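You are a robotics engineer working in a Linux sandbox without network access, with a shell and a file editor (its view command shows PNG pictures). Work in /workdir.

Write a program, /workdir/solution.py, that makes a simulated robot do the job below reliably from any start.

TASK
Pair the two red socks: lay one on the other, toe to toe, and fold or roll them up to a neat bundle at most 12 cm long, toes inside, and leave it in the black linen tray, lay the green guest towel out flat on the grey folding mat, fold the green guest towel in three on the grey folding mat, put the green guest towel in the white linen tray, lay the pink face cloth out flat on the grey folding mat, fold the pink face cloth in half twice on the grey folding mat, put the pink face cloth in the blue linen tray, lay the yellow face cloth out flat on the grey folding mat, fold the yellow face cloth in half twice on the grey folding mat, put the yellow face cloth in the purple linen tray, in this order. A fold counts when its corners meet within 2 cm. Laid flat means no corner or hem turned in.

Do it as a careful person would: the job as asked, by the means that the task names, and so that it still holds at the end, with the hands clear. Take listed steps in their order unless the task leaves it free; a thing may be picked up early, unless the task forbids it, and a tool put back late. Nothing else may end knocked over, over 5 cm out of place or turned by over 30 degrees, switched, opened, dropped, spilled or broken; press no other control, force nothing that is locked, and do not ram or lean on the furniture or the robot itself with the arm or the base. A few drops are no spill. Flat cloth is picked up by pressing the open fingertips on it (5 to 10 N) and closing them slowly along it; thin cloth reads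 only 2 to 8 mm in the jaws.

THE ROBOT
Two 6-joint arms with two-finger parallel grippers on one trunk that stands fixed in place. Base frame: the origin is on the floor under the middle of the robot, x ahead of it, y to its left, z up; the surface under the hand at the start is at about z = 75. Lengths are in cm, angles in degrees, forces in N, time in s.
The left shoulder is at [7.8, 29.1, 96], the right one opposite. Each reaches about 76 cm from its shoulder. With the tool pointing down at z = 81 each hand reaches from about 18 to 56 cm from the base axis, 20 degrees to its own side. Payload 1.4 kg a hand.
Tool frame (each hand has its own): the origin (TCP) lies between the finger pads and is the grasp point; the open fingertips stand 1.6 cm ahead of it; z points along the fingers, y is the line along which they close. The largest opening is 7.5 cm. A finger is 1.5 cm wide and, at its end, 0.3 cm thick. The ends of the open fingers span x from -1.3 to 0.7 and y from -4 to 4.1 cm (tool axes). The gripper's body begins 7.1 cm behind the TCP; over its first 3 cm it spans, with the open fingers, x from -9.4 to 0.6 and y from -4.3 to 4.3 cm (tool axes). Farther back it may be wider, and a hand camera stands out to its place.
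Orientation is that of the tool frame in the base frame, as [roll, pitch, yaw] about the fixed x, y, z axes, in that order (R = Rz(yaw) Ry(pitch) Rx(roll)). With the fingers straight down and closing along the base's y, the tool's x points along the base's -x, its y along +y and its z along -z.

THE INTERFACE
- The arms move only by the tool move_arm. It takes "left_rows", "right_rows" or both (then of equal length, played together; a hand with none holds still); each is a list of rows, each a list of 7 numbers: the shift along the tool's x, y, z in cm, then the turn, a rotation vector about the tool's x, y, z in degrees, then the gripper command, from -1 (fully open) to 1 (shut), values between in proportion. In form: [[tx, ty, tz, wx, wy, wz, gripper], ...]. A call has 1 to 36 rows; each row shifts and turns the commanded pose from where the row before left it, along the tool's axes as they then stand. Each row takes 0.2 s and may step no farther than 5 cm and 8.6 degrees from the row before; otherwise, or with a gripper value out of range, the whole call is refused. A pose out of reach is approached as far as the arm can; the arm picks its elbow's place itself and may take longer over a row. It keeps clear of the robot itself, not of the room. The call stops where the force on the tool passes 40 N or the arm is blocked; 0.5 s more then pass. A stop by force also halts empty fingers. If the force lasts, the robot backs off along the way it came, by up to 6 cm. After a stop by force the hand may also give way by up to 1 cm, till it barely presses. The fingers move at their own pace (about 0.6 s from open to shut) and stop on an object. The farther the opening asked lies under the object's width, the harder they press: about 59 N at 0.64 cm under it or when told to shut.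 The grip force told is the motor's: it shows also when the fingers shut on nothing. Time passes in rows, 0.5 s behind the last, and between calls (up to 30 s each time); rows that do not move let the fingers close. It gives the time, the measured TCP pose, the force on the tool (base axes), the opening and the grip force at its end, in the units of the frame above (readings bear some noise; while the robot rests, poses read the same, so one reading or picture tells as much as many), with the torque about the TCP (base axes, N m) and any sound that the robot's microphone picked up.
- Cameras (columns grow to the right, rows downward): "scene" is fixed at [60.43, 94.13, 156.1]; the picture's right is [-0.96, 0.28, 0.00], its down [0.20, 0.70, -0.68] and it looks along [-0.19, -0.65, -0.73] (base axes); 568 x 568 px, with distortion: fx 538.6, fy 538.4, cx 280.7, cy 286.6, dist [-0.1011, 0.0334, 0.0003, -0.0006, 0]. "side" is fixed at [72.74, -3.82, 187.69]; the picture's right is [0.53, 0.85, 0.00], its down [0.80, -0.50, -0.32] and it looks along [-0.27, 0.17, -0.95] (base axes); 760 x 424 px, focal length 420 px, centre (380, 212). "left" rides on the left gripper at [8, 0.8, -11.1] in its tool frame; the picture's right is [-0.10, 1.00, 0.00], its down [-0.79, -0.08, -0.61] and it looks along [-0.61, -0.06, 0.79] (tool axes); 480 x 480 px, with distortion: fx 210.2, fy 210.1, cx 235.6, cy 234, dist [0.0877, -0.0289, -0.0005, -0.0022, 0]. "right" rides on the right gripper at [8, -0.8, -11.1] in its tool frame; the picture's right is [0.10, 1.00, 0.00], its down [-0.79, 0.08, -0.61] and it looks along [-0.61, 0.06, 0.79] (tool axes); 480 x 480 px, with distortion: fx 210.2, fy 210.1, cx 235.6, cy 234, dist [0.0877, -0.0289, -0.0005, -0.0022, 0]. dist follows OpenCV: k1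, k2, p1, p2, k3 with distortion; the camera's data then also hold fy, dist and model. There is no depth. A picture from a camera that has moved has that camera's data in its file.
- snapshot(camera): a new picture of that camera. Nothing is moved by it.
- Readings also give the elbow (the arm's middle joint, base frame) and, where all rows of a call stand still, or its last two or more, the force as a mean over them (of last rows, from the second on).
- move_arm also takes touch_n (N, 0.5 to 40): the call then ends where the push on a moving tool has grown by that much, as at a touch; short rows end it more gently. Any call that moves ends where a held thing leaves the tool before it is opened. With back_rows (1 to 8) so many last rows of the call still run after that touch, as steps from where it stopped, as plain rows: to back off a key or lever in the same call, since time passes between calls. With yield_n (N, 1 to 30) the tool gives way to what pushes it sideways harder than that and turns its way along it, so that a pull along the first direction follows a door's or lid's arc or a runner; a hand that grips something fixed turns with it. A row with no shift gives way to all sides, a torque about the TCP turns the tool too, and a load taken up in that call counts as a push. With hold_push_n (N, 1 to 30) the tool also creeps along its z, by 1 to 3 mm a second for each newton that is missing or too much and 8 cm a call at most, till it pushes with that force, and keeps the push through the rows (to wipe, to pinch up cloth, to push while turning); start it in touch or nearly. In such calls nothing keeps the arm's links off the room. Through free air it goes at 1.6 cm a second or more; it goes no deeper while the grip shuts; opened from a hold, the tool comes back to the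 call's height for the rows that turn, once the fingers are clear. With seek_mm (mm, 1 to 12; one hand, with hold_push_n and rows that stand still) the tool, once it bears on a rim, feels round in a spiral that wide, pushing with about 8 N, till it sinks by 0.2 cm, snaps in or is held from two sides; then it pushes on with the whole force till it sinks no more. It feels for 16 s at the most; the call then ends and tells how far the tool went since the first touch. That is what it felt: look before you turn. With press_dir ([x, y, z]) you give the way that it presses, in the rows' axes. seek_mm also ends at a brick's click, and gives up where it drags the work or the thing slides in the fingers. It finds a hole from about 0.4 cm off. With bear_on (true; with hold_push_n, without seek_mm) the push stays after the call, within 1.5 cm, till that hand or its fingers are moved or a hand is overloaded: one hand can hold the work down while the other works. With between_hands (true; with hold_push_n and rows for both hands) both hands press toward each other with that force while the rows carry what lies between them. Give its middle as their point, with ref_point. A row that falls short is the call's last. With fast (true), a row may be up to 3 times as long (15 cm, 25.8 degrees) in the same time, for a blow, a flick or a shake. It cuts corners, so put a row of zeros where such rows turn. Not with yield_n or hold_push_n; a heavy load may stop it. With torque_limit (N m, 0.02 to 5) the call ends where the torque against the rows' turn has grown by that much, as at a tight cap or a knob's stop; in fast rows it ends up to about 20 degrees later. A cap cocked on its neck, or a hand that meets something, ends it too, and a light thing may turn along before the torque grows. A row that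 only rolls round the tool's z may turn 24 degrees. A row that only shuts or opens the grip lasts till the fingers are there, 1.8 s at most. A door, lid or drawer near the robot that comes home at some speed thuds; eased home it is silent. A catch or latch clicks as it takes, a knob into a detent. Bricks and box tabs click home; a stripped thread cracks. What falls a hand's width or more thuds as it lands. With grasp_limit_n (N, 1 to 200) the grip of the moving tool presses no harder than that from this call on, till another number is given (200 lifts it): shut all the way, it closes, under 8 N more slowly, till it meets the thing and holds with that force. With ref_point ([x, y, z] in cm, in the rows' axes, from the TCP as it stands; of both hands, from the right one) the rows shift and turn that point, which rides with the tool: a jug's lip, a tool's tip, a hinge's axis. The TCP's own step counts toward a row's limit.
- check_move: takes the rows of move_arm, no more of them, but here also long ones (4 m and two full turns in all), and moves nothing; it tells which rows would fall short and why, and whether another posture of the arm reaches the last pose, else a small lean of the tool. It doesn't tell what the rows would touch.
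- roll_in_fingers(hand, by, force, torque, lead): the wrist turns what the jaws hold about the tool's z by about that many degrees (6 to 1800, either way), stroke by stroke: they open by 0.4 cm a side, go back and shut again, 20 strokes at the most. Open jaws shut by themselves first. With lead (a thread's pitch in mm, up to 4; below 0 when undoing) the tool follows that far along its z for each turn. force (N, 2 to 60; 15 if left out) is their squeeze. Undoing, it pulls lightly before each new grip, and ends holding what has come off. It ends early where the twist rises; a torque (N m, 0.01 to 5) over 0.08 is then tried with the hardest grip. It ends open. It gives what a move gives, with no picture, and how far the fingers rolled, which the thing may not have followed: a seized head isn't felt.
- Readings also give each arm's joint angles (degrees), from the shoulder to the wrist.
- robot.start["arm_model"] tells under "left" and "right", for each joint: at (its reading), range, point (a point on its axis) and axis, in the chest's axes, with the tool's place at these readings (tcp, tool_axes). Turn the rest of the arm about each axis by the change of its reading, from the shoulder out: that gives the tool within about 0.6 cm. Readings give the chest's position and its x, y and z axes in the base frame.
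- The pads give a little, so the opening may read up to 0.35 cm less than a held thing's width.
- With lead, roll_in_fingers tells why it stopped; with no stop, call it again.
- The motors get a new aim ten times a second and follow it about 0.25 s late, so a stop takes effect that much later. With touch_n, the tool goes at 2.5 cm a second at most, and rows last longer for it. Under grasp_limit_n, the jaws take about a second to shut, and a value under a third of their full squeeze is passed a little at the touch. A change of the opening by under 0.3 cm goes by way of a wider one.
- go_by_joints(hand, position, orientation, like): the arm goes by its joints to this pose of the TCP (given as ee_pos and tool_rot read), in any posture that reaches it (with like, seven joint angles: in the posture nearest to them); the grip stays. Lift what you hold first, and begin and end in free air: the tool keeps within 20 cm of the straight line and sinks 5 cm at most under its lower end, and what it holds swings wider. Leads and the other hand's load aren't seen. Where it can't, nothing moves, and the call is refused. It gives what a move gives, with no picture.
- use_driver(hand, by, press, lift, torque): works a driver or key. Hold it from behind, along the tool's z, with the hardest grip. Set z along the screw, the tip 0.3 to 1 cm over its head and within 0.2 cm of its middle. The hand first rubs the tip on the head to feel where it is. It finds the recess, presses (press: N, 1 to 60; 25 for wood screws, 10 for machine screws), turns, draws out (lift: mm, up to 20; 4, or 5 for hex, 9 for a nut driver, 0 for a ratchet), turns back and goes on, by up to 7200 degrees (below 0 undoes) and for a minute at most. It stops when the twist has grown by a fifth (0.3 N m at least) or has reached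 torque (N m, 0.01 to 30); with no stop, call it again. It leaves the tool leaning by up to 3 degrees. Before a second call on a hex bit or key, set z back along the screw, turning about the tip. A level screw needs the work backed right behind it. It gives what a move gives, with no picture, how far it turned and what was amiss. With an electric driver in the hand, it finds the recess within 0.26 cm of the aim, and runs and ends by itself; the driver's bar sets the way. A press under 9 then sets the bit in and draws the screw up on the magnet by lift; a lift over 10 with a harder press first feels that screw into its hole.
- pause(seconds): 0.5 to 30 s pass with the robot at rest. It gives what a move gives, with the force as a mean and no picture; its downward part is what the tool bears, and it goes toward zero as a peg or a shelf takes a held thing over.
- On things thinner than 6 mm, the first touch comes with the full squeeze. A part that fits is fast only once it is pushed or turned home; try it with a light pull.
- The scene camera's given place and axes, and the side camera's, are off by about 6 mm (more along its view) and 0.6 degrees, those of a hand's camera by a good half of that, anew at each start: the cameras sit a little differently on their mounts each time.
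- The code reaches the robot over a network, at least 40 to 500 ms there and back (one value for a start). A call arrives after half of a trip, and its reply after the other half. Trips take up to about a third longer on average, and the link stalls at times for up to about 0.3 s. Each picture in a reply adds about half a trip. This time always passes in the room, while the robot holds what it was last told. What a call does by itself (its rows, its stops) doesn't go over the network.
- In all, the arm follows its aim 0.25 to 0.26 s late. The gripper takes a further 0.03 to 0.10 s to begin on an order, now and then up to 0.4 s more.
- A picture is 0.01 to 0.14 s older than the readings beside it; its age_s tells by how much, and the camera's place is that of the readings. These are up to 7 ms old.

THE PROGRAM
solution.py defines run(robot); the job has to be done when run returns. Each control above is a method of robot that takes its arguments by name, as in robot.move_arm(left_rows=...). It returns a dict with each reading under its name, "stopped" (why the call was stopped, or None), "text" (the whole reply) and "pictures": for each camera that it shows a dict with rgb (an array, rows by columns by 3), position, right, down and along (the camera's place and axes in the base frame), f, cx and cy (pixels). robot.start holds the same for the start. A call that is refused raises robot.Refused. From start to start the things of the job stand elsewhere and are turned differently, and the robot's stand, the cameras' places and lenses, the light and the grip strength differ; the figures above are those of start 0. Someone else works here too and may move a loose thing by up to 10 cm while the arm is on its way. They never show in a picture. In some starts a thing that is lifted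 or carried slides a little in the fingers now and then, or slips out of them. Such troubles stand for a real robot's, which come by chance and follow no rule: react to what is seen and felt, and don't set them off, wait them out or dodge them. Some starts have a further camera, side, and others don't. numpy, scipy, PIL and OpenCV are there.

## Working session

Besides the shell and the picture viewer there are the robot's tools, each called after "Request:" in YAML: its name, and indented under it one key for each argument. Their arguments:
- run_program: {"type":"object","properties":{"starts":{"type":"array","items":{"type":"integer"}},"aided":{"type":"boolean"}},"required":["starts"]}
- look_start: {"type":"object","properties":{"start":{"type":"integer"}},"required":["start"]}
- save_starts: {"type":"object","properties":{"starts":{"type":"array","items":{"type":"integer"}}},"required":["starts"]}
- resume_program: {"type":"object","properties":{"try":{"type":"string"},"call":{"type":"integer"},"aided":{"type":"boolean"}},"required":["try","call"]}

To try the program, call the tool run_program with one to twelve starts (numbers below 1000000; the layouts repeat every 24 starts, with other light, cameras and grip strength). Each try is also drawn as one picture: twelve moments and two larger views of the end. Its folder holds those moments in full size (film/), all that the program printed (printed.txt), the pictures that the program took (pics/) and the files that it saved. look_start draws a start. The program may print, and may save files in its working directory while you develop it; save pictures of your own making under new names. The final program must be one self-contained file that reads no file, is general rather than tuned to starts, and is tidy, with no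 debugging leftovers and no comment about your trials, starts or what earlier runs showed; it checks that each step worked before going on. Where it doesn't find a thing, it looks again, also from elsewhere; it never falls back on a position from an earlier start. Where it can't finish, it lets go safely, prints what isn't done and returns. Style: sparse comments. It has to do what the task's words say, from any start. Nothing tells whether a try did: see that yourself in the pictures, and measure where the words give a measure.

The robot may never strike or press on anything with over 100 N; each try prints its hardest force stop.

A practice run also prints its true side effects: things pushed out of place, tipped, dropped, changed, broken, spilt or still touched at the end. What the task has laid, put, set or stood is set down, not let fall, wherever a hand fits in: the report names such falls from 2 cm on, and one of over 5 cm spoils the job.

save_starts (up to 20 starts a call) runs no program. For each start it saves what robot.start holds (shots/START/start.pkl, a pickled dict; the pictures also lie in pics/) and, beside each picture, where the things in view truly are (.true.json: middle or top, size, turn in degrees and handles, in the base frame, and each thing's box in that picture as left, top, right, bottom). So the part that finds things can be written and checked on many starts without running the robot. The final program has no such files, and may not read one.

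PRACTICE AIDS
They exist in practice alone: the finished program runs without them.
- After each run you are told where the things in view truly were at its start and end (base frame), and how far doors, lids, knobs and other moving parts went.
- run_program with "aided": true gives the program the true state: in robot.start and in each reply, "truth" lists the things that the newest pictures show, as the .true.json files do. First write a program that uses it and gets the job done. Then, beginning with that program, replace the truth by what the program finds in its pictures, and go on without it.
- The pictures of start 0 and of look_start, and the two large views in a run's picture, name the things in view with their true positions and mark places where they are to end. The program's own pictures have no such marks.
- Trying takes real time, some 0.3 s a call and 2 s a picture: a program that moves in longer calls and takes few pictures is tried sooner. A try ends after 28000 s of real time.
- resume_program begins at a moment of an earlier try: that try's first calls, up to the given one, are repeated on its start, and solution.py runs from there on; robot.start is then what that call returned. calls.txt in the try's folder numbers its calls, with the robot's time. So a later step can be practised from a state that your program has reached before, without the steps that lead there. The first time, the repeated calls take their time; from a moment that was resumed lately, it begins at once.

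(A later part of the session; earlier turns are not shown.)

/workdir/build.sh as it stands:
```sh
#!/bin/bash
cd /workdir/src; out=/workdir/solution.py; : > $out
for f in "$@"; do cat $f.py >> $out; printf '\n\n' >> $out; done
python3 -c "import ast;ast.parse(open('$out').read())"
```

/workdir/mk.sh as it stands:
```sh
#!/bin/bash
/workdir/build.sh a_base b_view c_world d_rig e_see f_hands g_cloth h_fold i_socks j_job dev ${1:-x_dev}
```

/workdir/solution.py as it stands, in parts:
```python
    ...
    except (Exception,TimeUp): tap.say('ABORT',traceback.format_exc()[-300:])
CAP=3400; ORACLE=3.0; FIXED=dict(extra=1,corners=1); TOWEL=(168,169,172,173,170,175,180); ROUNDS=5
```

```bash
cd /workdir && cat src/f_hands.py
```

```text
# ---------------------------------------------------------------- handling cloth

HOVER = 4.0
EMPTY_GAP = 0.09
FINGER_EDGES = np.array([(x, 0.3 + 0.31 * back, -back) for back in (0, 1.6, 3.2, 5.1, 7.1) for x in (0.7, -1.3 - 0.46 * back)])
BODY_EDGES = np.array(list(itertools.product((0.6, -4.4, -9.4), (-4.8, 4.8), (-8.7, -11.7))))
TRAY_SIZES = {"black": (16.0, 16.0), "white": (30.0, 17.2), "blue": (15.8, 15.8), "purple": (15.8, 15.8)}


def spaced(points, step=7.0):
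    """The polyline after its first point, with no leg longer than `step`."""
    return [p for a, b in zip(points, points[1:]) for p in np.linspace(a, b, math.ceil(norm(b - a) / step + 1e-6) + 1)[1:]]


def cheapest(plans):
    return min(plans, key=lambda plan: plan[0])


class Spot:
    """Where to pinch: one finger lands on `point`, on so many layers, the other `opening` farther toward the heading
    `out`, which may be missed by `give` degrees. The cloth there is to go to `ends`, turned by `turn`, and flipped if
    `over`. The outer finger dips by `dip` degrees, to get under the cloth's edge. `mark` is a corner to aim by, `haul`
    how far the whole piece is drawn along first, `stroke` the way in which the held corner is to point at the end,
    `least` the opening at which the fingers stop, and `lean` the hand's best lean with its leeway."""

    def __init__(self, point, out, give, opening, layers=1, dip=4.0, ends=None, turn=0.0, over=False, mark=None,
                 haul=(0, 0), stroke=(0, 0), least=0.0, lean=(0, 35), push=None, squeeze=9.0, slide=0.0):
        self.point, self.out, self.give, self.opening, self.layers, self.dip = point, out, give, opening, layers, dip
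        self.ends, self.turn, self.over = point if ends is None else ends, turn, over
        self.mark, self.haul, self.stroke, self.least, self.lean = mark, vec(*haul), unit(stroke), least, lean
        self.push, self.squeeze, self.slide = push or 3.0 + layers, squeeze, slide
        self.gap, self.drop = opening / math.cos(math.radians(dip)), opening / 2 * math.tan(math.radians(dip))
        self.height = max(self.drop + 0.35 * (dip > 12), 0.45 * layers - 0.1 - self.drop)

    def spin(self, out):
        """How far a hand that closed along `out` has to turn."""
        return self.turn - (out - self.out) * (2 if self.over else 1)

    def choices(self, hand, crowding):
        """Fingertip places, axes, costs and closing headings."""
        off, side, lean = (a.ravel() for a in np.meshgrid(
            np.linspace(-self.give, self.give, 2 * math.ceil(self.give / 12) + 1), (90, -90),
            (0, 7, -7, 14, -14, 21, -21, 27, 32, 37, 41)))
        out = self.out + off
        yaw, ways = out + side, np.c_[np.cos(np.radians(out)), np.sin(np.radians(out))]
        tips, Rs = raised(self.point + ways * (self.slide or self.opening / 2), MAT_Z + self.height), tipped(-ways, self.dip) @ tool_frame(yaw, lean)
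        edges = np.concatenate([(FINGER_EDGES + (0, self.gap / 2, 0)) * (1, s, 1) for s in (1, -1)] + [BODY_EDGES])
        twist = wrap(yaw - heading(self.point - arm_base(hand)))
        later = twist + self.spin(out) + heading(self.point - arm_base(hand)) - heading(self.ends - arm_base(hand))
        cost = (0.5 * (off / max(self.give, 12)) ** 2 + ((lean - self.lean[0]) / self.lean[1]) ** 2 + (twist / 200) ** 2
                + (np.maximum(np.abs(later) - 95, 0) / 40) ** 2 + crowding(tips[:, None] + edges @ Rs.swapaxes(1, 2) + 0.25 * edges * UP))
        return tips, Rs, cost, out


class Grip:
    """How a hand takes hold of a spot."""

    def __init__(self, spot, tip, axes, out):
        self.spot, self.tip, self.axes, self.out = spot, tip, axes, out
        self.ends, self.yaw = spot.ends, heading(-perp(axes[:2, 1]))

    def turned(self, share):
        """Upright axes after that share of the turn that the spot asks for."""
        return tool_frame(self.yaw + share * self.spot.spin(self.out))

    def spun(self, share, dip=None):
        """The same for a hand that keeps its lean, and its dip if no other is given."""
        axes = self.axes if dip is None else tipped(toward(self.out), self.spot.dip - dip) @ self.axes
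        return rot(UP * share * self.spot.spin(self.out)) @ axes


class Hands(Rig):
    """Looks at cloth and trays, pinches cloth and lets it go."""

    def __init__(self, robot):
        super().__init__(robot)
        self.trays = {colour: Tray(colour, size) for colour, size in TRAY_SIZES.items()}
        self.looks, self.other_cloth, self.missed, self.doubts = {h: 0 for h in HANDS}, [], [], 0
        self.stacked = []  # where the cloth's corners were last laid on each other

    def on_mat(self, x, y):
        return self.world.x[:2] + toward(self.world.x[2]) * x + toward(self.world.x[2] + 90) * y

    def overhang(self, pts):
        rel = (pts - self.world.x[:2]) @ rot([0, 0, self.world.x[2]])[:2, :2]
        return (np.abs(rel) - np.array(MAT_SIZE) / 2).max(-1)

    def found_trays(self):
        return [tray for tray in self.trays.values() if tray.centre is not None]

    def tray_room(self, pts):
        return np.min([np.full(pts.shape[:-1], 99.0)] + [tray.beyond(pts) for tray in self.found_trays()], 0)

    def crowding(self, edges):
        """The cost of putting a hand down, for many sets of points on it."""
        low, room = edges[..., 2] < RIM_Z + 0.5, self.tray_room(edges[..., :2])
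        clear = np.maximum(np.where(low, room, 99).min(1), -0.5 - np.where(low, room, -99).max(1))
        cost = np.interp(clear - 0.3 * min(len(self.missed), 3), (0.55, 0.6, 1.6), (BLOCKED, 2.5, 0))
        for patch in self.other_cloth:
            solid = cv2.dilate(cv2.erode(patch.value, np.ones((5, 5))), np.ones((9, 9)))
            cost = cost + 6.0 * (low & (patch.at(edges[..., :2], solid) > 0.3)).any(1)
        return cost

    # looking

    def get_bearings(self):
        """Finds the mat, which the cameras are set by, and the trays."""
        pictures = self.robot.start["pictures"]
        if self.world.find_mat([self.mask_arms(View("scene", pictures["scene"]))]) < 0.25:
            self.travel({})
            pictures = {name: self.robot.snapshot(camera=name)["pictures"][name] for name in ("scene",) + HANDS}
            if self.world.find_mat([self.mask_arms(View(*item)) for item in pictures.items()]) < 0.12:
                raise Failed("can't find the grey folding mat")
        views = [self.view_of(name, pictures[name], tips=name in HANDS) for name in ("scene",) + HANDS]
        for tray in self.trays.values():
            self.spot_tray(tray, views[:1])

    def viewpoint(self, pts, heights):
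        """The hand and pose that show these places best."""
        yaw, lean, z = (a.ravel() for a in np.meshgrid(np.arange(-150, 151, 15.0), (0, 6, 12, 19, 27, 36), heights))
        Rs, ahead = tool_frame(yaw, lean), np.c_[np.cos(np.radians(yaw)), np.sin(np.radians(yaw))]
        camera = Rs @ vec(8, 0, -11.1 - TIP)
        near, far = ((z - TIP + camera[:, 2] - MAT_Z) * np.tan(np.radians(lean + a)) for a in (-7, 28))
        across = ahead[:, ::-1] * [-1, 1]
        u, v = ahead @ pts.T, across @ pts.T
        place = (ahead * (u.max(1) + u.min(1) - near - far)[:, None] + across * (v.max(1) + v.min(1))[:, None]) / 2
        tips = np.c_[place - camera[:, :2], z - TIP]
        cost = 0.25 * np.maximum(np.ptp(u, axis=1) - (far - near), 0) + (lean / 20) ** 2 + np.abs(heights[0] - z) / 20
        options = []
        for h in HANDS:
            turn = np.degrees(np.arccos(np.clip(((Rs * self.aim(h)[1]).sum((1, 2)) - 1) / 2, -1, 1)))
            effort = turn / 300 + np.linalg.norm(tips - self.aim(h)[0], axis=1) / 120
            total, chosen = self.choose({h: (tips, Rs, cost + effort)})
            options.append((total, h, tip_pose(tips[chosen[h]], Rs[chosen[h]])))
        return min(options, key=lambda o: o[0])[1:]

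    def view_over(self, pts, heights=(104, 101, 97)):
        hand, pose = self.viewpoint(pts, heights)
        self.travel({hand: pose})
        self.looks[hand] += 1
        return self.look(hand, tips=self.looks[hand] < 3 and self.gap(hand) > 7.3)

    def sweep(self):
        """Ever more views of the table: the fixed camera's, then those of the hands from above."""
        views = [self.look("scene")]
        yield views
        for shift in ((0, 0), (26, 18), (26, -18), (0, -34), (0, 42), (30, 40)):
            views.append(self.view_over(rectangle(self.on_mat(*shift), 0, (26, 36))))
            yield views

    def spot_tray(self, tray, views):
        score, *place = tray.locate(views, self.on_mat(12, 25), 42)
        if score > 0.2:
            tray.centre, tray.yaw = place
        return score > 0.2

    def find_tray(self, colour):
        tray, views = self.trays[colour], self.sweep()
        while True:
            for _ in range(2 * (tray.centre is not None)):
                before, view = tray.centre, self.view_over(tray.corners(3))
                seen = tray.update([view])
                self.robot.keep("tray", [view]); self.robot.say("tray", colour, seen, tray.centre, tray.yaw, self.robot.tray_error(tray))  #DEV
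                if not seen:
                    break
                if norm(tray.centre - before) < 5:
                    return tray
            if not any(self.spot_tray(tray, more) for more in views):
                raise Failed(f"can't find the {colour} linen tray")

    def search(self, colour):
        """Pieces of that colour anywhere on the table."""
        middle = self.on_mat(8, 8)
        for views in self.sweep():
            found = [o for o in Patch(views, colour, middle, 58, CLOTH_Z + 1, 0.5).outlines(20)
                     if 12 < o.centre[0] < 82 and o.centre[1] < middle[1] + 52]
            if found:
                return found
        raise Failed(f"can't find anything {colour}")

    def survey(self, colour, around=None, z=CLOTH_Z):
        """Whole outlines of the pieces of that colour, looked for first around the given places."""
        for attempt in range(3):
            if around is None or attempt:
                found = self.search(colour)
                around = np.concatenate([o.pts for o in found if o.area > 0.3 * found[0].area])
            views, centre, focus = [], (around.max(0) + around.min(0)) / 2, around
            for _ in range(3):
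                views.append(self.view_over(focus))
                found = Patch(views, colour, centre, 40, z).outlines()
                found = [o for o in found if o.area > 0.25 * found[0].area and o.distance(around).min() < 20]
                hidden = [o.hidden for o in found if len(o.hidden) > 3]
                if not hidden:
                    break
                focus = np.concatenate([h + d for h in hidden for d in rectangle(vec(0, 0), 0, (10, 10))])
            if found:
                self.other_cloth = [Patch(views, c, centre, 40, CLOTH_Z, 0.5) for c in CLOTH_COLOURS if c != colour]
                for tray in self.found_trays():
                    if tray.beyond(found[0].pts).min() < 8:
                        tray.update(views, 0.4)
                self.robot.keep(colour, views, found)  #DEV
                return found
        raise Failed(f"can't get a look at anything {colour}")

    # pinching

    def misses(self, point):
        return sum(norm(point - p) < 4.5 for p in self.missed)

    def plan_pinch(self, spots):
        """The cost, and each hand's grip."""
        choices = {h: spot.choices(h, self.crowding) for h, spot in spots.items()}
        cost, chosen = self.choose({h: c[:3] for h, c in choices.items()}, rise=HOVER)
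        return cost, {h: Grip(spots[h], choices[h][0][i], choices[h][1][i], choices[h][3][i]) for h, i in chosen.items()}

    def reach_down(self, outline, grips, hover):
        """Sets the open fingers down after a close look at each spot. False if the cloth has moved or they are stopped."""
        if self.travel({h: tip_pose(g.tip + hover * UP, g.axes) for h, g in grips.items()}):
            self.missed += [g.spot.point for g in grips.values()]
            return False
        downs, patch = {}, outline.patch
        for h, g in grips.items():
            close = Patch([self.look(h, own=False)], patch.colour, g.tip[:2], 8, patch.z)
            shift, off = patch.shift_to(close, g.tip[:2])
            self.robot.keep("close", close.views); self.robot.say("close", h, shift, off, "yaw/lean", g.yaw, math.degrees(math.acos(min(1, -g.axes[2, 2]))))  #DEV
            if off > 0.15 or norm(shift) > 2.7:
                shift, self.doubts = 0 * shift, self.doubts + 1
                if self.doubts < 3:
                    return False
            self.command[h] = self.reading(h)
            downs[h] = [(*tip_pose(g.tip + at(shift, hover * t), g.axes), jaws(g.spot.gap)) for t in (0.75, 0.47, 0.2, 0)]
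        self.doubts = 0
        if self.play(downs) or any((g.spot.dip > 12 or g.spot.over) and self.tip(h)[2] > g.tip[2] + 1.4 for h, g in grips.items()):
            self.missed += [g.spot.point for g in grips.values()]
            self.let_go(grips)
            return False
        self.robot.say("down", *[x for h in grips for x in (self.tip(h), self.force(h))])  #DEV
        return True

    def bear_down(self, tracks, push, **options):
        """Plays tracks that press on the cloth, and notes where that has left the hands."""
        why = self.play(tracks, onward=2, hold_push_n=push, **options)
        for h in tracks:
            p = self.reading(h)[0]
            self.command[h] = at((p + self.command[h][0]) / 2, p[2] - 0.4), self.command[h][1]
        return why

    def nip(self, grips):
        """The outer finger sweeps the edge up against the inner one."""
        tracks, shares = {}, np.r_[0, 0, 0, np.linspace(0, 1, 6 + 3 * any(g.spot.dip > 12 for g in grips.values())), 1, 1, 1]
        for h, g in grips.items():
            (p, R), grip = self.aim(h), self.grip[h]
            sweep, fall = -toward(g.out) * (g.spot.dip != 0) * g.spot.opening / 2, max(g.spot.drop - 0.15 * g.spot.layers, 0.0)
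            tracks[h] = [(p + at(sweep * a, -min(abs(g.spot.drop) * a, fall)), R, grip + (jaws(g.spot.least) - grip) * b)
                         for a, b in zip(shares[1:], shares)]
        return self.bear_down(tracks, max(g.spot.push for g in grips.values()), grasp_limit_n=g.spot.squeeze)

    def scoop(self, grips):
        """The outer finger slides in under all layers, like a spatula, before the jaws close."""
        (h, g), = grips.items()
        (p, R), slide = self.aim(h), at(toward(g.out), 0) * g.spot.slide
        track = [(p - slide * t, R, self.grip[h]) for t in np.r_[0, 0, 0, np.linspace(0, 1, 7), 1]]
        why = self.bear_down({h: track}, g.spot.push, press_dir=[float(v) for v in -R[2]])
        self.robot.track("slid", h); self.robot.extra_look(grips)  #DEV
        closing = np.r_[np.linspace(self.grip[h], jaws(0.3), 6)[1:], [jaws(0.3)] * 3]
        return why or self.play({h: [(*self.aim(h), grip) for grip in closing]}, grasp_limit_n=g.spot.squeeze)

    def pinch(self, outline, grips, hover=HOVER):
        """Takes the grips. False, with open hands, if missed."""
        if not self.reach_down(outline, grips, hover):
            return False
        why = self.scoop(grips) if any(g.spot.slide for g in grips.values()) else self.nip(grips)
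        for h, g in grips.items():
            g.tip = self.tip(h)
        self.robot.pinched(grips)  #DEV
        if not why and self.holding(grips):
            self.missed = []
            return True
        self.missed += [g.spot.point for h, g in grips.items() if why or not self.holding([h])]
        self.let_go(grips)
        return False

    def holding(self, hands):
        return all(self.grip[h] > 0.85 and self.gap(h) > EMPTY_GAP and self.now[h + "_gripper_force"] > 2 for h in hands)

    def let_go(self, hands, opening=3.0, away=None, clear=0.0, pat=0.0):
        """Opens the fingers and lifts each hand along its pads; before, it may stroke the cloth `away`, `clear` above
        where it was, and pat it."""
        paths, grips = {}, {}
        stops = [(0, clear)] * (clear > 0.3) + [(0.5, clear), (1, clear)] + [(1, clear), (1, clear - pat), (1, clear - pat)] * (pat > 0)
        for h in hands:
            (p, R), shift = self.aim(h), at(away[h] if away else (0, 0), 0)
            back = (UP - R[:, 1] * R[2, 1]) / (1 - R[2, 1] ** 2)
            paths[h] = [(p + TIP * R[:, 2] + shift * a + back * b, R) for a, b in stops + [(1, clear + z) for z in (0.4, 1.5, 3.2, 5)]]
            grips[h] = min(self.grip[h], jaws(opening + self.gap(h) * (self.grip[h] > 0.85)))
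        ways = self.route(paths)[1]
        self.play({h: [(*pose, grips[h]) for pose in [self.aim(h)] * 2 + ways[h]] for h in hands}, onward=2)

    def stand_down(self):
        """Sets down whatever is still held and takes the hands out of the way."""
        for h in HANDS:
            if self.holding([h]):
                tip, place = self.tip(h), self.on_mat(0, 12 * SIDE[h])
                way = [tip, at(tip, max(tip[2], CRUISE_Z)), at(place, CRUISE_Z), at(place, MAT_Z + 3)]
                way = way if self.overhang(tip[:2]) > 0 else [tip, at(tip, MAT_Z + 3)]
                self.go(self.route({h: [(p, self.aim(h)[1]) for p in spaced(way)]})[1], 2.0, onward=4)
            if self.grip[h] > 0.85 or self.tip(h)[2] < CRUISE_Z - 5:
                self.let_go([h], 7.0)
        self.travel({})
```

```bash
cd /workdir && cat src/g_cloth.py src/j_job.py; cat tools/fake.py
```

```text
# ---------------------------------------------------------------- laying out

CORNER_BITE = 3.0  # from a corner's tip to the inner finger


class Linen:
    def __init__(self, colour, kind, size, tray):
        self.colour, self.name, self.size, self.tray = colour, f"{colour} {kind}", size, tray
        self.diagonal = math.hypot(*size)


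class Spreader(Hands):
    """Opens crumpled cloth and lays it flat on the mat."""

    def corner_spot(self, corner, give, **more):
        bite = CORNER_BITE + 0.8 * self.misses(corner.point)
        if any(norm(corner.point - p) < 4 for p in self.stacked) and not self.misses(corner.point):
            # with the outer finger clear of the mat only the top layer is swept up
            more.update(layers=2, dip=-3.0, push=3.0)
        return Spot(corner.point - bite * toward(corner.out), corner.out, give, bite + 0.6, **more)

    def pair_spots(self, left, right):
        """Spots for two corners, with the turn that brings each to point outward when the cloth is laid."""
        spots, turn = {}, wrap(self.world.x[2] + 90 - heading(left.point - right.point))
        for h, c in zip(HANDS, (left, right)):
            out = wrap(SIDE[h] * (c.out + turn) - 90) + 90
            twist = SIDE[h] * ((125 if out > 60 else -55) - out)
            spots[h] = self.corner_spot(c, 40, ends=self.on_mat(0, 12 * SIDE[h]), turn=turn + twist)
        return spots

    def any_hold(self, outline, bound_for=None):
        """Grips for one hand wherever the piece can be reached."""
        inner = outline.cells[::max(1, len(outline.cells) // 40)]
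        spots = [Spot(p, heading(p - outline.centre), 90, 4.5, 2, 0.0) for p in inner[outline.distance(inner) > 1.0]]
        hands = [h for h in HANDS if bound_for is None or norm(bound_for - arm_base(h)) < 62] or HANDS
        plans = [(*self.plan_pinch({h: s}), s.point) for s in spots for h in hands]
        cost, grips, _ = min(plans, key=lambda p: p[0] + 3 * self.misses(p[2]) - norm(p[2] - outline.centre) / 10,
                             default=(BLOCKED, None, None))
        if cost >= BLOCKED:
            raise Failed(f"can't reach the {outline.patch.colour} cloth")
        return grips

    def next_hold(self, linen, outline, expected, spent, pairs):
        """The grips, for one hand or two, that promise to open the cloth most; `spent` places were just held together."""
        (long, short), options = linen.size, []
        rated = [(c, c.chance(expected) * 0.5 ** self.misses(c.point)) for c in outline.corners()]
        self.robot.oracle(linen, rated, expected)  #DEV
        for i, (a, chance) in enumerate(rated):
            worth = 0.12 * chance + 0.001 * norm(a.point - outline.centre) * 0.5 ** self.misses(a.point)
            options += [(worth, {h: self.corner_spot(a, 60)}) for h in HANDS]
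            for b, its_chance in rated[:i * pairs]:
                d = norm(a.point - b.point)
                on_edge = outline.distance(np.linspace(a.point, b.point, 12)).max() < 2.5
                worth = 0.3 if d > long + 1.5 else 1.0 if d > long - 4 and on_edge else 0.45 if d > short + 1.5 else 0.35
                if long > short + 5 and d < short + 1.5:
                    worth = 0.05 if on_edge and d > short - 4 else 0.2
                if all(any(norm(c.point - p) < 4 for p in spent) for c in (a, b)):
                    worth *= 0.3
                if d > 12:
                    options += [(worth * chance * its_chance, self.pair_spots(*pair)) for pair in ((a, b), (b, a))]
        best = (0.003, None)
        for worth, spots in sorted(options, key=lambda o: -o[0]):
            if worth <= best[0]:
                break
            cost, grips = self.plan_pinch(spots)
            if len(spots) == 2:
                a, b = (spots[h].point for h in HANDS)
                lane = min(norm(p - q) if (p - q) @ (q - base) > 0 else abs(cross(unit(q - base), p - q))
                           for p, q, base in ((a, b, arm_base("right")), (b, a, arm_base("left"))))
                cost += (wrap(heading(a - b) - 90) / 70) ** 2 + BLOCKED * (lane < 8.3)
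            if cost < BLOCKED:
                best = max(best, (worth / (1 + 0.08 * cost + (cost / 5) ** 4), grips), key=lambda o: o[0])
        return best[1] or self.any_hold(outline)

    def drape(self, grips, length, lanes=(0, -3, 3), ways=range(0, 360, 15)):
        """Lets cloth hang from one hand and lays it on the mat, trailing. Returns where its two ends should be."""
        (hand, grip), = grips.items()
        best = (1e9,)
        for way, share, x, y in itertools.product(ways, (1.0, 0.85, 0.7), lanes, (-8, -4, 0, 4, 8)):
            half = toward(way) * share * (length - 2) / 2
            ends = self.on_mat(x, y) + np.array([-half, half])
            own = np.linalg.norm(ends - arm_base(hand), axis=1)
            both = np.linalg.norm(ends[np.argsort(-ends[:, 1])] - [arm_base(h) for h in HANDS], axis=1)
            beyond = np.r_[self.overhang(ends) + 1, own - 55, 24 - own, both - 52, 23 - ends[:, 0], 2 * (5 - self.tray_room(ends))]
            cost = (np.maximum(beyond, 0).sum() + 14 * (1 - share) + 3 * toward(way)[0] ** 2 + abs(x - lanes[0]) / 3
                    + norm(ends[0] - grip.tip[:2]) / 40)
            best = min(best, (cost, way, ends), key=lambda o: o[0])
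        _, way, (tail, head) = best
        facing = heading(head - arm_base(hand)) + wrap(way + 90 - heading(head - arm_base(hand)), 180)
        top = at(tail - 2 * toward(way), MAT_Z + length - 1)
        up = [grip.tip + 5 * UP, at(grip.tip + 0.2 * (top - grip.tip), MAT_Z + 18)]
        if self.tray_room(grip.tip[:2]) < 1:
            up = [at(grip.tip, top[2] + 4), top + 4 * UP]
        up = spaced([grip.tip, *up, top])
        down = spaced([top, at(head - 2 * toward(way), MAT_Z + 2.5), at(head, MAT_Z + 1.2)])
        twist = wrap(facing - heading(head - arm_base(hand))) - wrap(grip.yaw - heading(grip.tip[:2] - arm_base(hand)))
        frames = [tool_frame(heading(p[:2] - arm_base(hand)) + wrap(grip.yaw - heading(grip.tip[:2] - arm_base(hand))) + t * twist)
                  for p, t in zip(up, np.linspace(0, 1, len(up)))]
        self.carry({hand: list(zip(up + down, frames + [tool_frame(facing)] * len(down)))}, 4.5)
        self.let_go(grips)
        return [head + 2 * toward(way), tail]

    def berth(self, span, depth):
        """Where on the mat to set down the middle between two hands that hold the near edge."""
        room = max(0.0, (MAT_SIZE[1] - span) / 2 - 3.7)
        x, y = (5.6 if span > 30 else 5.0) - depth / 2, np.clip(-self.world.x[1], -room, room)
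        more = 0.9 * (self.world.x[1] < 0)
        while y > -room - 1.7 - more and self.tray_room(self.on_mat(x, y + span / 2)) < (5.3 + more if span > 30 else 14.5):
            y -= 0.25
        return at(self.on_mat(x, y), MAT_Z + 0.9)

    def abreast(self, grips, middles, spans, shares=1):
        """Paths for two hands, by the points between them, their distance and the share of the turn made."""
        angle = heading(grips["left"].tip - grips["right"].tip)
        turn, (spans, shares) = wrap(self.world.x[2] + 90 - angle), (np.broadcast_to(a, len(middles)) for a in (spans, shares))
        return {h: [(m + at(toward(angle + t * turn), 0) * s * SIDE[h] / 2, grips[h].turned(t))
                    for m, s, t in zip(middles, spans, shares)] for h in HANDS}

    def hoist(self, grips, top, span):
        """Lifts cloth with both hands till it hangs across the robot's front."""
        start = (grips["left"].tip + grips["right"].tip) / 2
        up = spaced([start, start + 4 * UP, at(start + 0.3 * (top - start), MAT_Z + 16), top], 6)
        self.carry(self.abreast(grips, up, span, np.linspace(0, 1, len(up))), 4.0)

    def spread(self, grips, width, depth):
        """Lifts cloth by two corners, draws it taut and lays it down trailing. Returns where those corners lie."""
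        span, behind = norm(grips["left"].tip - grips["right"].tip) - 1.0, at(toward(self.world.x[2]), 0)
        top = self.berth(max(span, width - 4), depth) + behind * (depth + 0.5) + UP * (depth - 0.5)
        self.hoist(grips, top, span)
        if self.holding(HANDS):
            self.carry(self.abreast(grips, [top] * 3, np.linspace(span, math.hypot(width, depth) - 2, 4)[1:]), 1.0, touch_n=5.0)
            span = norm(self.tip("left") - self.tip("right")) - 0.8
        self.robot.say("taut", span, self.gap("left"), self.gap("right"))  #DEV
        span = min(span, MAT_SIZE[1] - 6.5)
        end = self.berth(max(span, width - 4), depth)
        self.carry(self.abreast(grips, [top] + spaced([top, end + 3 * behind + 1.5 * UP, end], 6), span))
        held = [self.tip(h)[:2] + toward(self.world.x[2] + 125 * SIDE[h]) * 2 for h in HANDS if self.holding([h])]
        self.let_go(HANDS, 2.4, {h: toward(self.world.x[2] + 145 * SIDE[h]) * self.robot.vary("comb", 2.6) for h in HANDS})
        return held

    def clear_mat(self):
        """Moves aside other linen that has strayed onto the mat. False if there is none."""
        for patch in self.other_cloth:
            for piece in patch.outlines(30):
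                if (self.overhang(piece.cells) < 0.3).sum() * patch.cell ** 2 > 6:
                    piece = self.survey(patch.colour, piece.pts)[0]
                    place = min((self.on_mat(*p) for p in ((0, -34), (27, -20), (27, 6))), key=lambda p: norm(p - piece.centre))
                    grips = self.any_hold(piece, place)
                    self.robot.say("clear", patch.colour, piece.centre, place)  #DEV
                    if self.pinch(piece, grips):
                        (h, grip), = grips.items()
                        way = spaced([grip.tip, grip.tip + 24 * UP, at(place, MAT_Z + 24), at(place, MAT_Z + 5)])
                        self.carry({h: [(p, grip.turned(0)) for p in way]})
                        self.let_go(grips)
                    return True
        return False

    def lies_flat(self, linen, outline, slack):
        quad = outline.quad()
        self.robot.note("flat", linen, outline)  #DEV
        return (outline.misfit(quad) < 0.98 + slack and off_square(quad, linen.size) < 1.5 + 2 * slack
                and self.overhang(quad).max() < 1.5)

    def lay_out(self, linen, afresh):
        """Brings the linen flat onto the mat, `afresh` even if it seems to lie so, and returns its outline."""
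        expected, spent, two_handed, folded = self.stacked * afresh, [], 0, afresh
        around = self.world.mat(shrink=3) if afresh else None
        for turn in range(50):
            outline = self.survey(linen.colour, around)[0]
            around = outline.pts
            if turn % 4 < 2 and self.overhang(outline.centre) < 0 and self.clear_mat():
                continue
            if not afresh and self.lies_flat(linen, outline, np.interp(turn, (6, 24), (0, 0.5))):
                return outline
            self.robot.fresh()  #DEV
            self.stacked = expected if afresh or folded and outline.area < 0.62 * np.prod(linen.size) else []
            pairs = two_handed < 4 + 4 * (outline.area > 0.88 * np.prod(linen.size)) and not (afresh and outline.length() < 21)
            grips = self.next_hold(linen, outline, expected, spent, pairs and self.tray_room(outline.centre) > 0)
            self.robot.say("hold", *[x for h, g in grips.items() for x in (h, g.spot.point, g.out, g.spot.turn)])  #DEV
            if self.pinch(outline, grips):
                two_handed, afresh, around = (two_handed + 1) * (len(grips) == 2), False, self.world.mat(shrink=3)
                expected = self.spread(grips, *linen.size) if two_handed else self.drape(grips, linen.diagonal)
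                spent = expected if two_handed else []
                if self.stacked and not two_handed:
                    expected = expected[:1]
        raise Failed(f"the {linen.name} won't lie flat")
# ---------------------------------------------------------------- the job

LINENS = (Linen("green", "guest towel", (39.3, 25.2), "white"), Linen("pink", "face cloth", (24.5, 24.5), "blue"),
          Linen("yellow", "face cloth", (24.5, 24.5), "purple"))


def run(robot):
    valet = Valet(robot)
    steps = [("pairing the red socks and leaving them in the black tray", valet.do_socks)]
    steps += [(f"folding the {linen.name} and putting it in the {linen.tray} tray", functools.partial(valet.do_linen, linen))
              for linen in LINENS]
    try:
        valet.get_bearings()
        while steps:
            steps[0][1]()
            steps.pop(0)
    except (Failed, Upset, robot.Refused) as trouble:
        print(f"Stopped: {trouble}. Not done: {'; '.join(name for name, _ in steps)}.")
    valet.stand_down()
"""dry run of solution.py against a kinematic stand-in with paper-like cloth, to catch crashes"""
import sys,os,json,pickle,time,numpy as np,cv2
from scipy.spatial.transform import Rotation
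s=int(sys.argv[1]); G={}
os.system(f'rm -rf /tmp/dry_start{s}'); os.makedirs(f'/tmp/dry_start{s}',exist_ok=True); os.chdir(f'/tmp/dry_start{s}')
exec(open('/workdir/solution.py').read(),G)
H=G['HANDS']; unit=G['unit']; toward=G['toward']
def rgb(t,g=130): t=G['TINTS'][t] if isinstance(t,str) else t; return [min(255,(g+4)*np.exp(t[0])-4),g,min(255,(g+4)*np.exp(t[1])-4)]
def fill(poly):
    lo=poly.min(0)-1; m=np.zeros((400,400),np.uint8); cv2.fillPoly(m,[np.round((poly-lo)/0.15).astype(np.int32)],1)
    return np.argwhere(m)[:,::-1]*0.15+lo
class Fake:
    class Refused(Exception): pass
    def __init__(self):
        self.start=d=pickle.load(open(f'/workdir/shots/{s}/start.pkl','rb'))
        self.T=T=json.load(open(f'/workdir/shots/{s}/pics/000_scene.true.json'))['things']
        self.P={h:(np.array(d[h+'_ee_pos']),Rotation.from_euler('xyz',d[h+'_tool_rot'],degrees=True).as_matrix()) for h in H}; self.t=0; self.d=dict(d)
        self.C=[]; self.hold={}; self.rays={}
        for t in T:
            if 'own_corners' not in t: continue
            oc=np.array(t['own_corners'])[:,:2]; c=np.array(t['corners'])[:,:2]
            if 'sock' in t['name']:
                n=np.array(t['neck'][:2]); toe=oc[0]; f=unit(oc[1]-oc[0]); w=np.array([f[1],-f[0]])
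                poly=np.array([toe+w*2,toe+f*3+w*4,oc[1],oc[2],oc[3],n,toe+f*2-w*1.5])
            else: poly=cv2.convexHull(oc.astype(np.float32))[:,0].astype(float)
            self.C.append(dict(t=t,pts=np.r_[oc,fill(poly)],col=t['name'].split()[0]))
        self.mat=[t for t in T if 'mat' in t['name']][0]
        for n in d['pictures']: d['pictures'][n]=self.render(n)
        d['truth']=self.truth()
    def truth(self):
        for c in self.C: c['t']['own_corners']=np.c_[c['pts'][:4],[75.6]*4].tolist()
        return json.loads(json.dumps(self.T))
    def tip(self,h): p,R=self.P[h]; return (p+1.6*R[:,2])
    def move_arm(self,**kw):
        r=dict(self.d); r['text']='time_s'; r['pictures']={}; r['stopped']=None; rel={}
        for h in H:
            for row in kw.get(h+'_rows',[]):
                p,R=self.P[h]; k=3 if kw.get('fast') else 1
                assert np.linalg.norm(row[:3])<=5*k and np.linalg.norm(row[3:6])<=8.6*k and -1<=row[6]<=1
                p=p+R@row[:3]; R=R@G['rot'](row[3:6]); self.P[h]=p,R; tp=self.tip(h)
                if row[6]>0.85 and h not in self.hold and tp[2]<77:
                    d=[np.linalg.norm(c['pts']-tp[:2],axis=1).min() for c in self.C]; ks=[k for k in range(len(d)) if d[k]<1.5]
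                    if ks: self.hold[h]=(ks,tp,G['heading'](R[:2,1]))
                if row[6]<0.85 and h in self.hold: rel[h]=self.hold.pop(h)+(tp,G['heading'](R[:2,1]))
                r[h+'_finger_gap']=max(0.5*(h in self.hold),(1-row[6])*3.75); r[h+'_gripper_force']=9.0*(row[6]>0.85)
                q=G['inverse'](h,p,R); sl=np.minimum(q-G['LIMITS'][:,0],G['LIMITS'][:,1]-q).min()
                if sl<-4: print('slack',h,sl.round(),p.round(0),self.t)
            p,R=self.P[h]; r[h+'_ee_pos']=p; r[h+'_tool_rot']=Rotation.from_matrix(R).as_euler('xyz',degrees=True)
        if rel: self.release(list(rel.values()))
        self.t+=0.8+0.2*max(len(v) for k,v in kw.items() if k.endswith('_rows') and isinstance(v,list)); r['time_s']=self.t; self.d=r; r['truth']=self.truth()
        return r
    def release(self,rel):
        a=np.mean([x[1][:2] for x in rel],0); b=np.mean([x[3][:2] for x in rel],0)
        f=sys._getframe(); names={}
        while f: names[f.f_code.co_name]=f.f_locals; f=f.f_back
        for k in rel[0][0]:
            c=self.C[k]; P=c['pts']
            if 'pinch' in names: continue
            if 'turn_over' in names and any(np.linalg.norm(g.spot.haul) for g in names['turn_over']['grips'].values()):
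                gs=list(names['turn_over']['grips'].values()); a=np.mean([g.spot.point for g in gs],0)+gs[0].spot.haul; P=P+gs[0].spot.haul; u=unit(b-a); t=(P-(a+b)/2)@u; c['pts']=P-2*np.minimum(t,0)[:,None]*u
            elif 'lay_doubled' in names:
                n=names['lay_doubled']; q=G['rectangle'](n['far']-[13.3,0],np.random.uniform(-2,2),(26.6,25.2)); c['pts']=np.r_[q[[0]],q[[0,3]]-[14,0],q[[3]],fill(q)]
            elif 'spread' in names:
                size=(25.2,39.3) if c['col']=='green' else (24.5,24.5)
                q=G['rectangle'](b+[size[0]/2-2,0],np.random.uniform(-3,3),size); c['pts']=np.r_[q,fill(q)]
            elif 'drape' in names and c['col']!='red':
                t=names['drape']['tail']; u=unit(b-t); n=G['perp'](u); q=np.array([t,(t+b)/2+8*n,b+2*u,(t+b)/2-6*n]); c['pts']=np.r_[q,fill(q)]
            elif 'turn_over' in names:
                u=unit(b-a); a=a-u*0+np.mean([g.spot.point-g.tip[:2] for g in names['turn_over']['grips'].values()],0); t=(P-(a+b)/2)@u; c['pts']=P-2*np.minimum(t,0)[:,None]*u
            else:
                th=rel[0][4]-rel[0][2] if len(rel)==1 else G['heading'](rel[0][3]-rel[1][3])-G['heading'](rel[0][1]-rel[1][1])
                gs=[names[n]['grips'] for n in('spread','lay_in','stack') if n in names]
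                if gs: a=np.mean([g.spot.point for g in gs[0].values()],0)
                c['pts']=(P-a)@G['rot']([0,0,th])[:2,:2].T+b
    def render(self,camera):
        p=dict(self.start['pictures'][camera])
        if camera in self.P:
            p0=np.array(self.start[camera+'_ee_pos']); R0=Rotation.from_euler('xyz',self.start[camera+'_tool_rot'],degrees=True).as_matrix(); q,R=self.P[camera]; D=R@R0.T
            p['position']=q+D@(p['position']-p0)
            for k in ('right','down','along'): p[k]=D@p[k]
        v=G['View'](camera,p); h,w=p['rgb'].shape[:2]
        if camera not in self.rays: self.rays[camera]=v.ideal(np.indices((w,h)).T.reshape(-1,2))
        d=self.rays[camera]@v.R.T; xy=(v.pos+d*((75.4-v.pos[2])/np.minimum(d[:,2],-1e-3))[:,None])[:,:2]
        tex=np.zeros((1200,700,3),np.uint8); tex[:]=rgb('wood'); pix=lambda x:np.round((x-[-10,-100])/0.16).astype(np.int32)
        cv2.fillPoly(tex,[pix(G['rectangle'](np.array(self.mat['top'][:2]),self.mat['yaw'],self.mat['size']))],rgb('grey'))
        for t in self.T:
            if t['name'].startswith('linen'):
                col={'sock':rgb('grey',25),'towel':rgb('grey',220),'pink':rgb('blue'),'yellow':rgb('purple',90)}[t['name'].split()[1]]
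                cv2.fillPoly(tex,[pix(G['rectangle'](np.array(t['top'][:2]),t['yaw'],np.array(t['size'])+0.6))],col)
        for c in self.C:
            m=np.zeros(tex.shape[:2],np.uint8); q=np.clip(pix(c['pts']),0,[699,1199]); m[q[:,1],q[:,0]]=1
            tex[cv2.morphologyEx(m,cv2.MORPH_CLOSE,np.ones((3,3),np.uint8))>0]=rgb(c['col'],70 if c['col']=='red' else 130)
        p['rgb']=cv2.remap(tex,((xy-[-10,-100])/0.16).reshape(h,w,2).astype(np.float32),None,cv2.INTER_LINEAR)
        return p
    def snapshot(self,camera):
        self.t+=0.4
        return {'pictures':{camera:self.render(camera)},'text':'','truth':self.truth(),'time_s':self.t}
if __name__=='__main__':
    G['View'].fingertips=lambda self,g:g; G['CYCLES']=int(os.environ.get('CYCLES',2)); G['LAST']=float(os.environ.get('LAST',0))
    t0=time.process_time(); G['run'](Fake()); L=[l[:150] for l in open('say.txt').read().split('\n') if any(w in l for w in (sys.argv[2].split(',') if len(sys.argv)>2 else ['PLAN','UPSET','DONE','FAIL','Error','END','ABORT','stack','Failed']))]; print('\n'.join(L[:60])); print('cpu',time.process_time()-t0)
```

```bash
cd /workdir && cat src/dev.py
```

```text
import os, pickle, time, json, traceback
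class TimeUp(BaseException): pass
TRAYNAME={'black':'linen sock','white':'linen towel','blue':'linen pink','purple':'linen yellow'}
def plain(v):
    if isinstance(v,np.ndarray): return np.round(v,2).tolist()
    if isinstance(v,(np.floating,float)): return round(float(v),3)
    if isinstance(v,(np.integer,np.bool_)): return v.item()
    if isinstance(v,dict): return {k:plain(x) for k,x in v.items()}
    if isinstance(v,(list,tuple)): return [plain(x) for x in v]
    return v
def fold_error(stage,C,quad):
    """oracle: how far corners that should meet are apart"""
    C=C[:,:2]; D=np.linalg.norm(C[:,None]-C,axis=-1)
    if stage=='half': return min(max(D[0,1],D[2,3]),max(D[1,2],D[0,3]))
    if stage=='quarter': return D.max()
    if stage=='third': return np.linalg.norm(quad[:,None]-C,axis=-1).min(1).max()
    pairs=[(0,1),(2,3)] if D[0,1]+D[2,3]<D[1,2]+D[0,3] and abs(D[0,1]-25)<4 else [(1,2),(3,0)]
    d=np.sort(np.linalg.norm(C[:,None]-quad,axis=-1).min(1)); return max(d[1],abs(d[2]-13),abs(d[3]-13))
class Tap:
    """dev only: records every call"""
    def __init__(self, robot, cap=1e9):
        self.r=robot; self.start=robot.start; self.Refused=robot.Refused; self.t0=time.time(); self.time=robot.start.get('time_s',0); self.cap=cap
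        self.f=open('log.pkl','wb'); self.out=open('say.txt','w'); self.n=0; self.P={}; self.V={}; self.plan={}
        self.no=int(os.getcwd().split('start')[-1].split('_')[0]); self.T={}; self.take(robot.start); self.k=0; self.rng=np.random.default_rng(self.no+int(self.t0)%1000*1000)
        self.use_oracle=False
    def take(self,r):
        k=0
        for t in r.get('truth',[]):
            n=t['name']
            if n=='red sock': n+=str(k); k+=1
            self.T[n]=t
    def __getattr__(self, name):
        def call(**kw):
            if time.time()-self.t0>self.cap: raise TimeUp()
            r=getattr(self.r,name)(**kw); self.n+=1
            self.take(r)
            if 'time_s' in r: self.time=r['time_s']
            pickle.dump((name,kw,{k:v for k,v in r.items() if k!='pictures'},time.time()-self.t0),self.f); self.f.flush()
            if name=='move_arm':
                w=[l for l in r['text'].split('\n') if not l.startswith(('time_s','left_','right_','chest','left joints allow','right joints allow','stops so far')) and 'changed by as much' not in l]
                if w: self.say('   !',' | '.join(w).replace(', approached as far as the arm can','')[:200])
            return r
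        return call
    def say(self,*a):
        f=lambda x:np.round(x,2 if np.size(x)==1 else 1).tolist() if isinstance(x,(np.ndarray,float,np.floating)) else x
        print('[#%d %.0f/%.0f]'%(self.n,self.time,time.time()-self.t0),*[str(f(x)).replace(', ',',') for x in a],file=self.out,flush=True)
    def off(self):
        return at(self.rig.world.x[:2]-np.array(self.T['grey folding mat']['top'][:2]),0)
    def true(self,name,key='own_corners'):
        return np.array(self.T[name][key])+self.off() if name in self.T and 'grey folding mat' in self.T else None
    def tray_error(self,tray):
        t=self.true(TRAYNAME[tray.colour],'top')
        return None if t is None else tray.centre-t[:2]
    def keep(self,tag,views,found=(),**more):
        self.k+=1; os.makedirs('v',exist_ok=True)
        vs=[]
        for view in views:
            d={k:v for k,v in view.__dict__.items() if k not in('ch','free')}; d['free']=np.packbits(view.free>0.5); d['cast']=self.rig.world.cast.get(view.name); vs.append(d)
        pickle.dump(dict(views=vs,mat=self.rig.world.x[:3].copy(),T=dict(self.T),n=self.n,pts=[o.pts for o in found],z=found[0].patch.z if found else 75.7,**more),open('v/%03d_%s.pkl'%(self.k,tag),'wb'))
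    def extra_look(self,hands,cam=None):
        if self.P.get('extra'):
            for h in ([cam] if cam else hands): self.keep('extra',[self.rig.look(h,own=False)])
    def vary(self,name,*options,names=None):
        if name in self.P: return options[names.index(self.P[name])] if names else self.P[name]
        if name not in self.V:
            i=self.rng.integers(len(options)); self.V[name]=(i,names[i] if names else options[i])
        return options[self.V[name][0]]
    def fresh(self,*names):
        self.V={k:v for k,v in self.V.items() if names and k not in names}
    def result(self,**kw):
        kw.update(k=self.k,no=self.no,n=self.n,t=self.time,V={k:v[1] for k,v in self.V.items()})
        print(json.dumps(plain(kw)),file=open('res.jsonl','a'))
    def oracle(self,linen,rated,known):
        C=self.true(linen.name)
        if C is None: return self.say('   cand',[round(p,2) for c,p in rated if p>0.15])
        pickle.dump((self.k,linen.colour,known),open('known.pkl','ab'))
        d=[np.linalg.norm(C[:,:2]-c.point,axis=1).min() for c,_ in rated]
        self.say('   cand',[(round(p,2),round(float(x),1)) for (c,p),x in zip(rated,d) if p>0.15 or x<2])
    def pinched(self,grips):
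        f=self.rig; self.say('shut',*[x for h in grips for x in (f.tip(h),f.force(h),f.gap(h),f.now[h+'_gripper_force'])])
        for h,g in grips.items():
            self.result(what='pinch',hand=h,gap=f.gap(h),tip=g.tip,point=g.spot.point,out=g.out,opening=g.spot.opening,dip=g.spot.dip,layers=g.spot.layers,force=f.force(h),height=g.spot.height,over=g.spot.over,lean=math.degrees(math.acos(min(1,-g.axes[2,2]))))
    def planned(self,stage,linen,outline,cost,grips,way):
        self.say('PLAN',stage,cost,list(grips or ()),way,{k:v[1] for k,v in self.V.items()})
        self.plan=dict(colour=linen.colour,q0=outline.quad(),C0=self.true(linen.name),way=way,cost=cost,k0=self.k,grips={h:(g.spot.point,g.spot.ends,g.out) for h,g in (grips or {}).items()})
    def note(self,stage,linen,outline,verdict=None,**more):
        q=outline.quad(); C=self.true(linen.name); err=None; t=self.T.get(linen.name,{})
        if C is not None and stage not in('flat','again'):
            err=fold_error({'stowed':'third' if linen.colour=='green' else 'quarter'}.get(stage,stage.split('_')[-1]),C,q)
        self.say('NOTE',stage,verdict,sides(q),'misfit',outline.misfit(q),'off',off_square(q,more.get('size',linen.size)),'err',err,t.get('lies_open'),t.get('top_z'),C)
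        tray=self.rig.trays[linen.tray]
        self.result(what=stage,name=linen.name,C=C,quad=q,misfit=outline.misfit(q),err=err,verdict=verdict,open=t.get('lies_open'),top=t.get('top_z'),
                    tray=(tray.centre,tray.yaw),F=self.true(linen.name,'corners'),**(self.plan if stage!='flat' else {}),**more)
        if self.use_oracle and err is not None: return err<self.use_oracle+1.8*(linen.colour=='green') or stage=='stowed'
        return verdict
    def own(self,colour):
        return self.true({'green':'green guest towel','pink':'pink face cloth','yellow':'yellow face cloth'}.get(colour,'x'))
    def drifted(self,outline,grips,shifts):
        C,C0=self.own(outline.patch.colour),self.plan.get('C0')
        if C is None or C0 is None: return
        for h,g in grips.items():
            i=np.linalg.norm(C0[:,:2]-g.spot.mark,axis=1).argmin(); d=(C-C0)[i,:2]-g.spot.haul
            self.say('drift true',h,d,'seen',shifts.get(h)); self.result(what='drift',true=d,seen=shifts.get(h),haul=g.spot.haul,way=self.plan['way'],hand=h,outline=C0[i,:2]-g.spot.mark)
    def ended(self,outline,grips):
        self.result(what='ended',C=self.own(outline.patch.colour),tips={h:self.rig.tip(h) for h in grips},gaps={h:self.rig.gap(h) for h in grips},colour=outline.patch.colour)
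    def corner_looks(self,outline,ways):
        if not self.P.get('corners'): return
        q=outline.quad()
        for way in ways:
            k=corner_facing(q,way); v=self.rig.view_over(rectangle(q[k]+3*unit(q.mean(0)-q[k]),0,(3,3)),(90,93,87))
            self.keep('corner',[v],[outline],quad=q,corner=k)
    def track(self,tag,h):
        C=self.own(self.plan.get('colour'))
        if C is None: return
        self.say('TRACK',tag,'spread %.1f'%np.linalg.norm(C[:,None]-C,axis=-1).max(),C-self.rig.tip(h) if tag!='stowed' else C-at(C.mean(0),75.4))
        self.result(what='track',tag=tag,C=C,tip=self.rig.tip(h),colour=self.plan['colour'])
    def peek(self,h,grip):
        self.keep('peek',[self.rig.look(h,own=False)],point=grip.spot.point,out=grip.out,opening=grip.spot.opening,tip=self.rig.tip(h),colour=self.plan['colour']); self.track('peek',h)
    def open_corner(self,outline):
        C=self.own(outline.patch.colour); return unit(C[:,:2].mean(0)-outline.centre) if C is not None else vec(1,0)
    def flap_looks(self,outline,crease):
        q=outline.quad(); a,b,c,d=np.roll(q,-side_facing(q,crease),0)
        q=np.array([a,b,b+unit(c-b)*(38.7-norm(c-b)),a+unit(d-a)*(38.7-norm(d-a))])
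        for k in (2,3):
            v=self.rig.view_over(rectangle(q[k]+3*unit(q.mean(0)-q[k]),0,(3,3)),(90,93,87)); self.keep('corner',[v],[outline],quad=q,corner=k)
    def rehearse(self,linen,outline,size,layers,handles):
        self.stows=getattr(self,'stows',0)+1
        if layers==3 and (self.stows+self.no)%3: raise Upset('dev: skip stow')
        return outline,handles
    def drop_socks(self):
        f=self.rig
        for turn in range(5):
            v=f.view_over(f.world.mat(shrink=2)); ps=[o for o in Patch([v],'red',f.on_mat(0,0),30).outlines(40)]
            if not ps: return
            o=ps[0]; grips=f.any_hold(o)
            if f.pinch(o,grips):
                (h,g),=grips.items(); az=heading(g.tip[:2]-arm_base(h)); pts=[(at(g.tip,106),g.turned(0))]
                for a in np.linspace(az,(118+8*turn)*SIDE[h],8): pts.append((at(arm_base(h)+toward(a)*(36+4*turn),106),tool_frame(a+0.5*wrap(g.yaw-az))))
                f.carry({h:pts},4.5); f.let_go(grips,7.0)
    def socks(self,stage,outline):
        T=None
        if 'red sock1' in self.T: T=np.array([np.r_[self.true('red sock%d'%k),[self.true('red sock%d'%k,'neck')]] for k in (0,1)])
        self.say('SOCKS',stage,outline.area,outline.length(),None if T is None else np.linalg.norm(T[0]-T[1],axis=1))
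        self.result(what='sock'+stage,T=T,area=outline.area,length=outline.length(),centre=outline.centre,F=[self.true('red sock%d'%k,'corners') for k in (0,1)] if T is not None else None)
```

```bash
cd /workdir && export OMP_NUM_THREADS=1 && ./mk.sh && sed -i 's/ROUNDS=5/ROUNDS=1/; s/TOWEL=(168/TOWEL=(0,4,168/' solution.py && (timeout 280 python3 tools/fake.py 0 PLAN,UPSET,DONE,FAIL,Error,END,ABORT > /tmp/d0.txt 2>&1 & timeout 280 python3 tools/fake.py 3 PLAN,UPSET,DONE,FAIL,Error,END,ABORT > /tmp/d3.txt 2>&1; wait); head -40 /tmp/d0.txt; head -40 /tmp/d3.txt
```

```text
[#18 51/3] DONE socks
[#42 102/11] PLAN part 4.02 ['left','right'] [0.0,-1.0] {'short': 2.2}
[#63 138/14] PLAN third 2.78 ['left','right'] [-0.0,1.0] {'short': 0.4}
[#84 177/15] FAILED Traceback (most recent call last):
TypeError: unsupported operand type(s) for +: 'function' and 'int'
[#85 181/15] END
cpu 14.070073043
[#18 49/3] DONE socks
[#42 100/5] PLAN half 1.68 ['right','left'] [1.0,-0.0] {'tuck': 1.15,'short': 0.8,'asym': 0.3}
[#58 126/6] UPSET the pink face cloth lies askew
[#74 164/8] PLAN half 1.63 ['right','left'] [1.0,-0.0] {'tuck': 1.15,'short': 0.8,'asym': -0.3}
[#94 196/9] PLAN quarter 0.05 ['right'] [0.0,1.0] {'inset': 2.7,'wide': 0.6,'past': 0.5}
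[#105 215/10] UPSET the pink face cloth lies askew
[#129 268/13] PLAN half 1.51 ['right','left'] [1.0,0.0] {'tuck': 1.15,'short': 0.8,'asym': -0.3}
[#149 300/14] PLAN quarter 0.09 ['right'] [-0.0,1.0] {'inset': 2.7,'wide': 0.6,'past': 0.5}
[#160 320/15] UPSET the pink face cloth lies askew
[#184 374/17] PLAN half 1.63 ['right','left'] [1.0,-0.0] {'tuck': 1.15,'short': 0.8,'asym': 0.3}
[#200 401/19] UPSET the pink face cloth lies askew
[#216 439/20] PLAN half 1.62 ['right','left'] [1.0,-0.0] {'tuck': 1.15,'short': 0.8,'asym': 0.3}
[#236 470/22] PLAN quarter 0.05 ['right'] [0.0,1.0] {'inset': 2.7,'wide': 0.6,'past': 0.5}
[#247 490/22] UPSET the pink face cloth lies askew
[#271 543/24] PLAN half 1.62 ['right','left'] [1.0,-0.0] {'tuck': 1.15,'short': 0.8,'asym': -0.3}
[#289 572/26] PLAN quarter 0.05 ['right'] [0.0,1.0] {'inset': 2.7,'wide': 0.6,'past': 0.5}
[#302 595/26] FAILED Traceback (most recent call last):
TypeError: unsupported operand type(s) for +: 'function' and 'int'
[#327 649/29] PLAN half 1.62 ['right','left'] [1.0,-0.0] {'tuck': 1.15,'short': 0.8,'asym': 0.3}
[#347 681/30] PLAN quarter 0.06 ['right'] [0.0,1.0] {'inset': 2.7,'wide': 0.6,'past': 0.5}
[#358 701/31] UPSET the yellow face cloth lies askew
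[#382 754/33] PLAN half 1.63 ['right','left'] [1.0,-0.0] {'tuck': 1.15,'short': 0.8,'asym': -0.3}
[#400 784/34] PLAN quarter 0.05 ['right'] [0.0,1.0] {'inset': 2.7,'wide': 0.6,'past': 0.5}
[#411 803/35] UPSET the yellow face cloth lies askew
[#435 856/37] PLAN half 1.49 ['right','left'] [1.0,0.0] {'tuck': 1.15,'short': 0.8,'asym': -0.3}
[#453 886/38] PLAN quarter 0.09 ['right'] [-0.0,1.0] {'inset': 2.7,'wide': 0.6,'past': 0.5}
[#466 908/39] FAILED Traceback (most recent call last):
TypeError: unsupported operand type(s) for +: 'function' and 'int'
[#467 911/39] END
cpu 37.545559964
```

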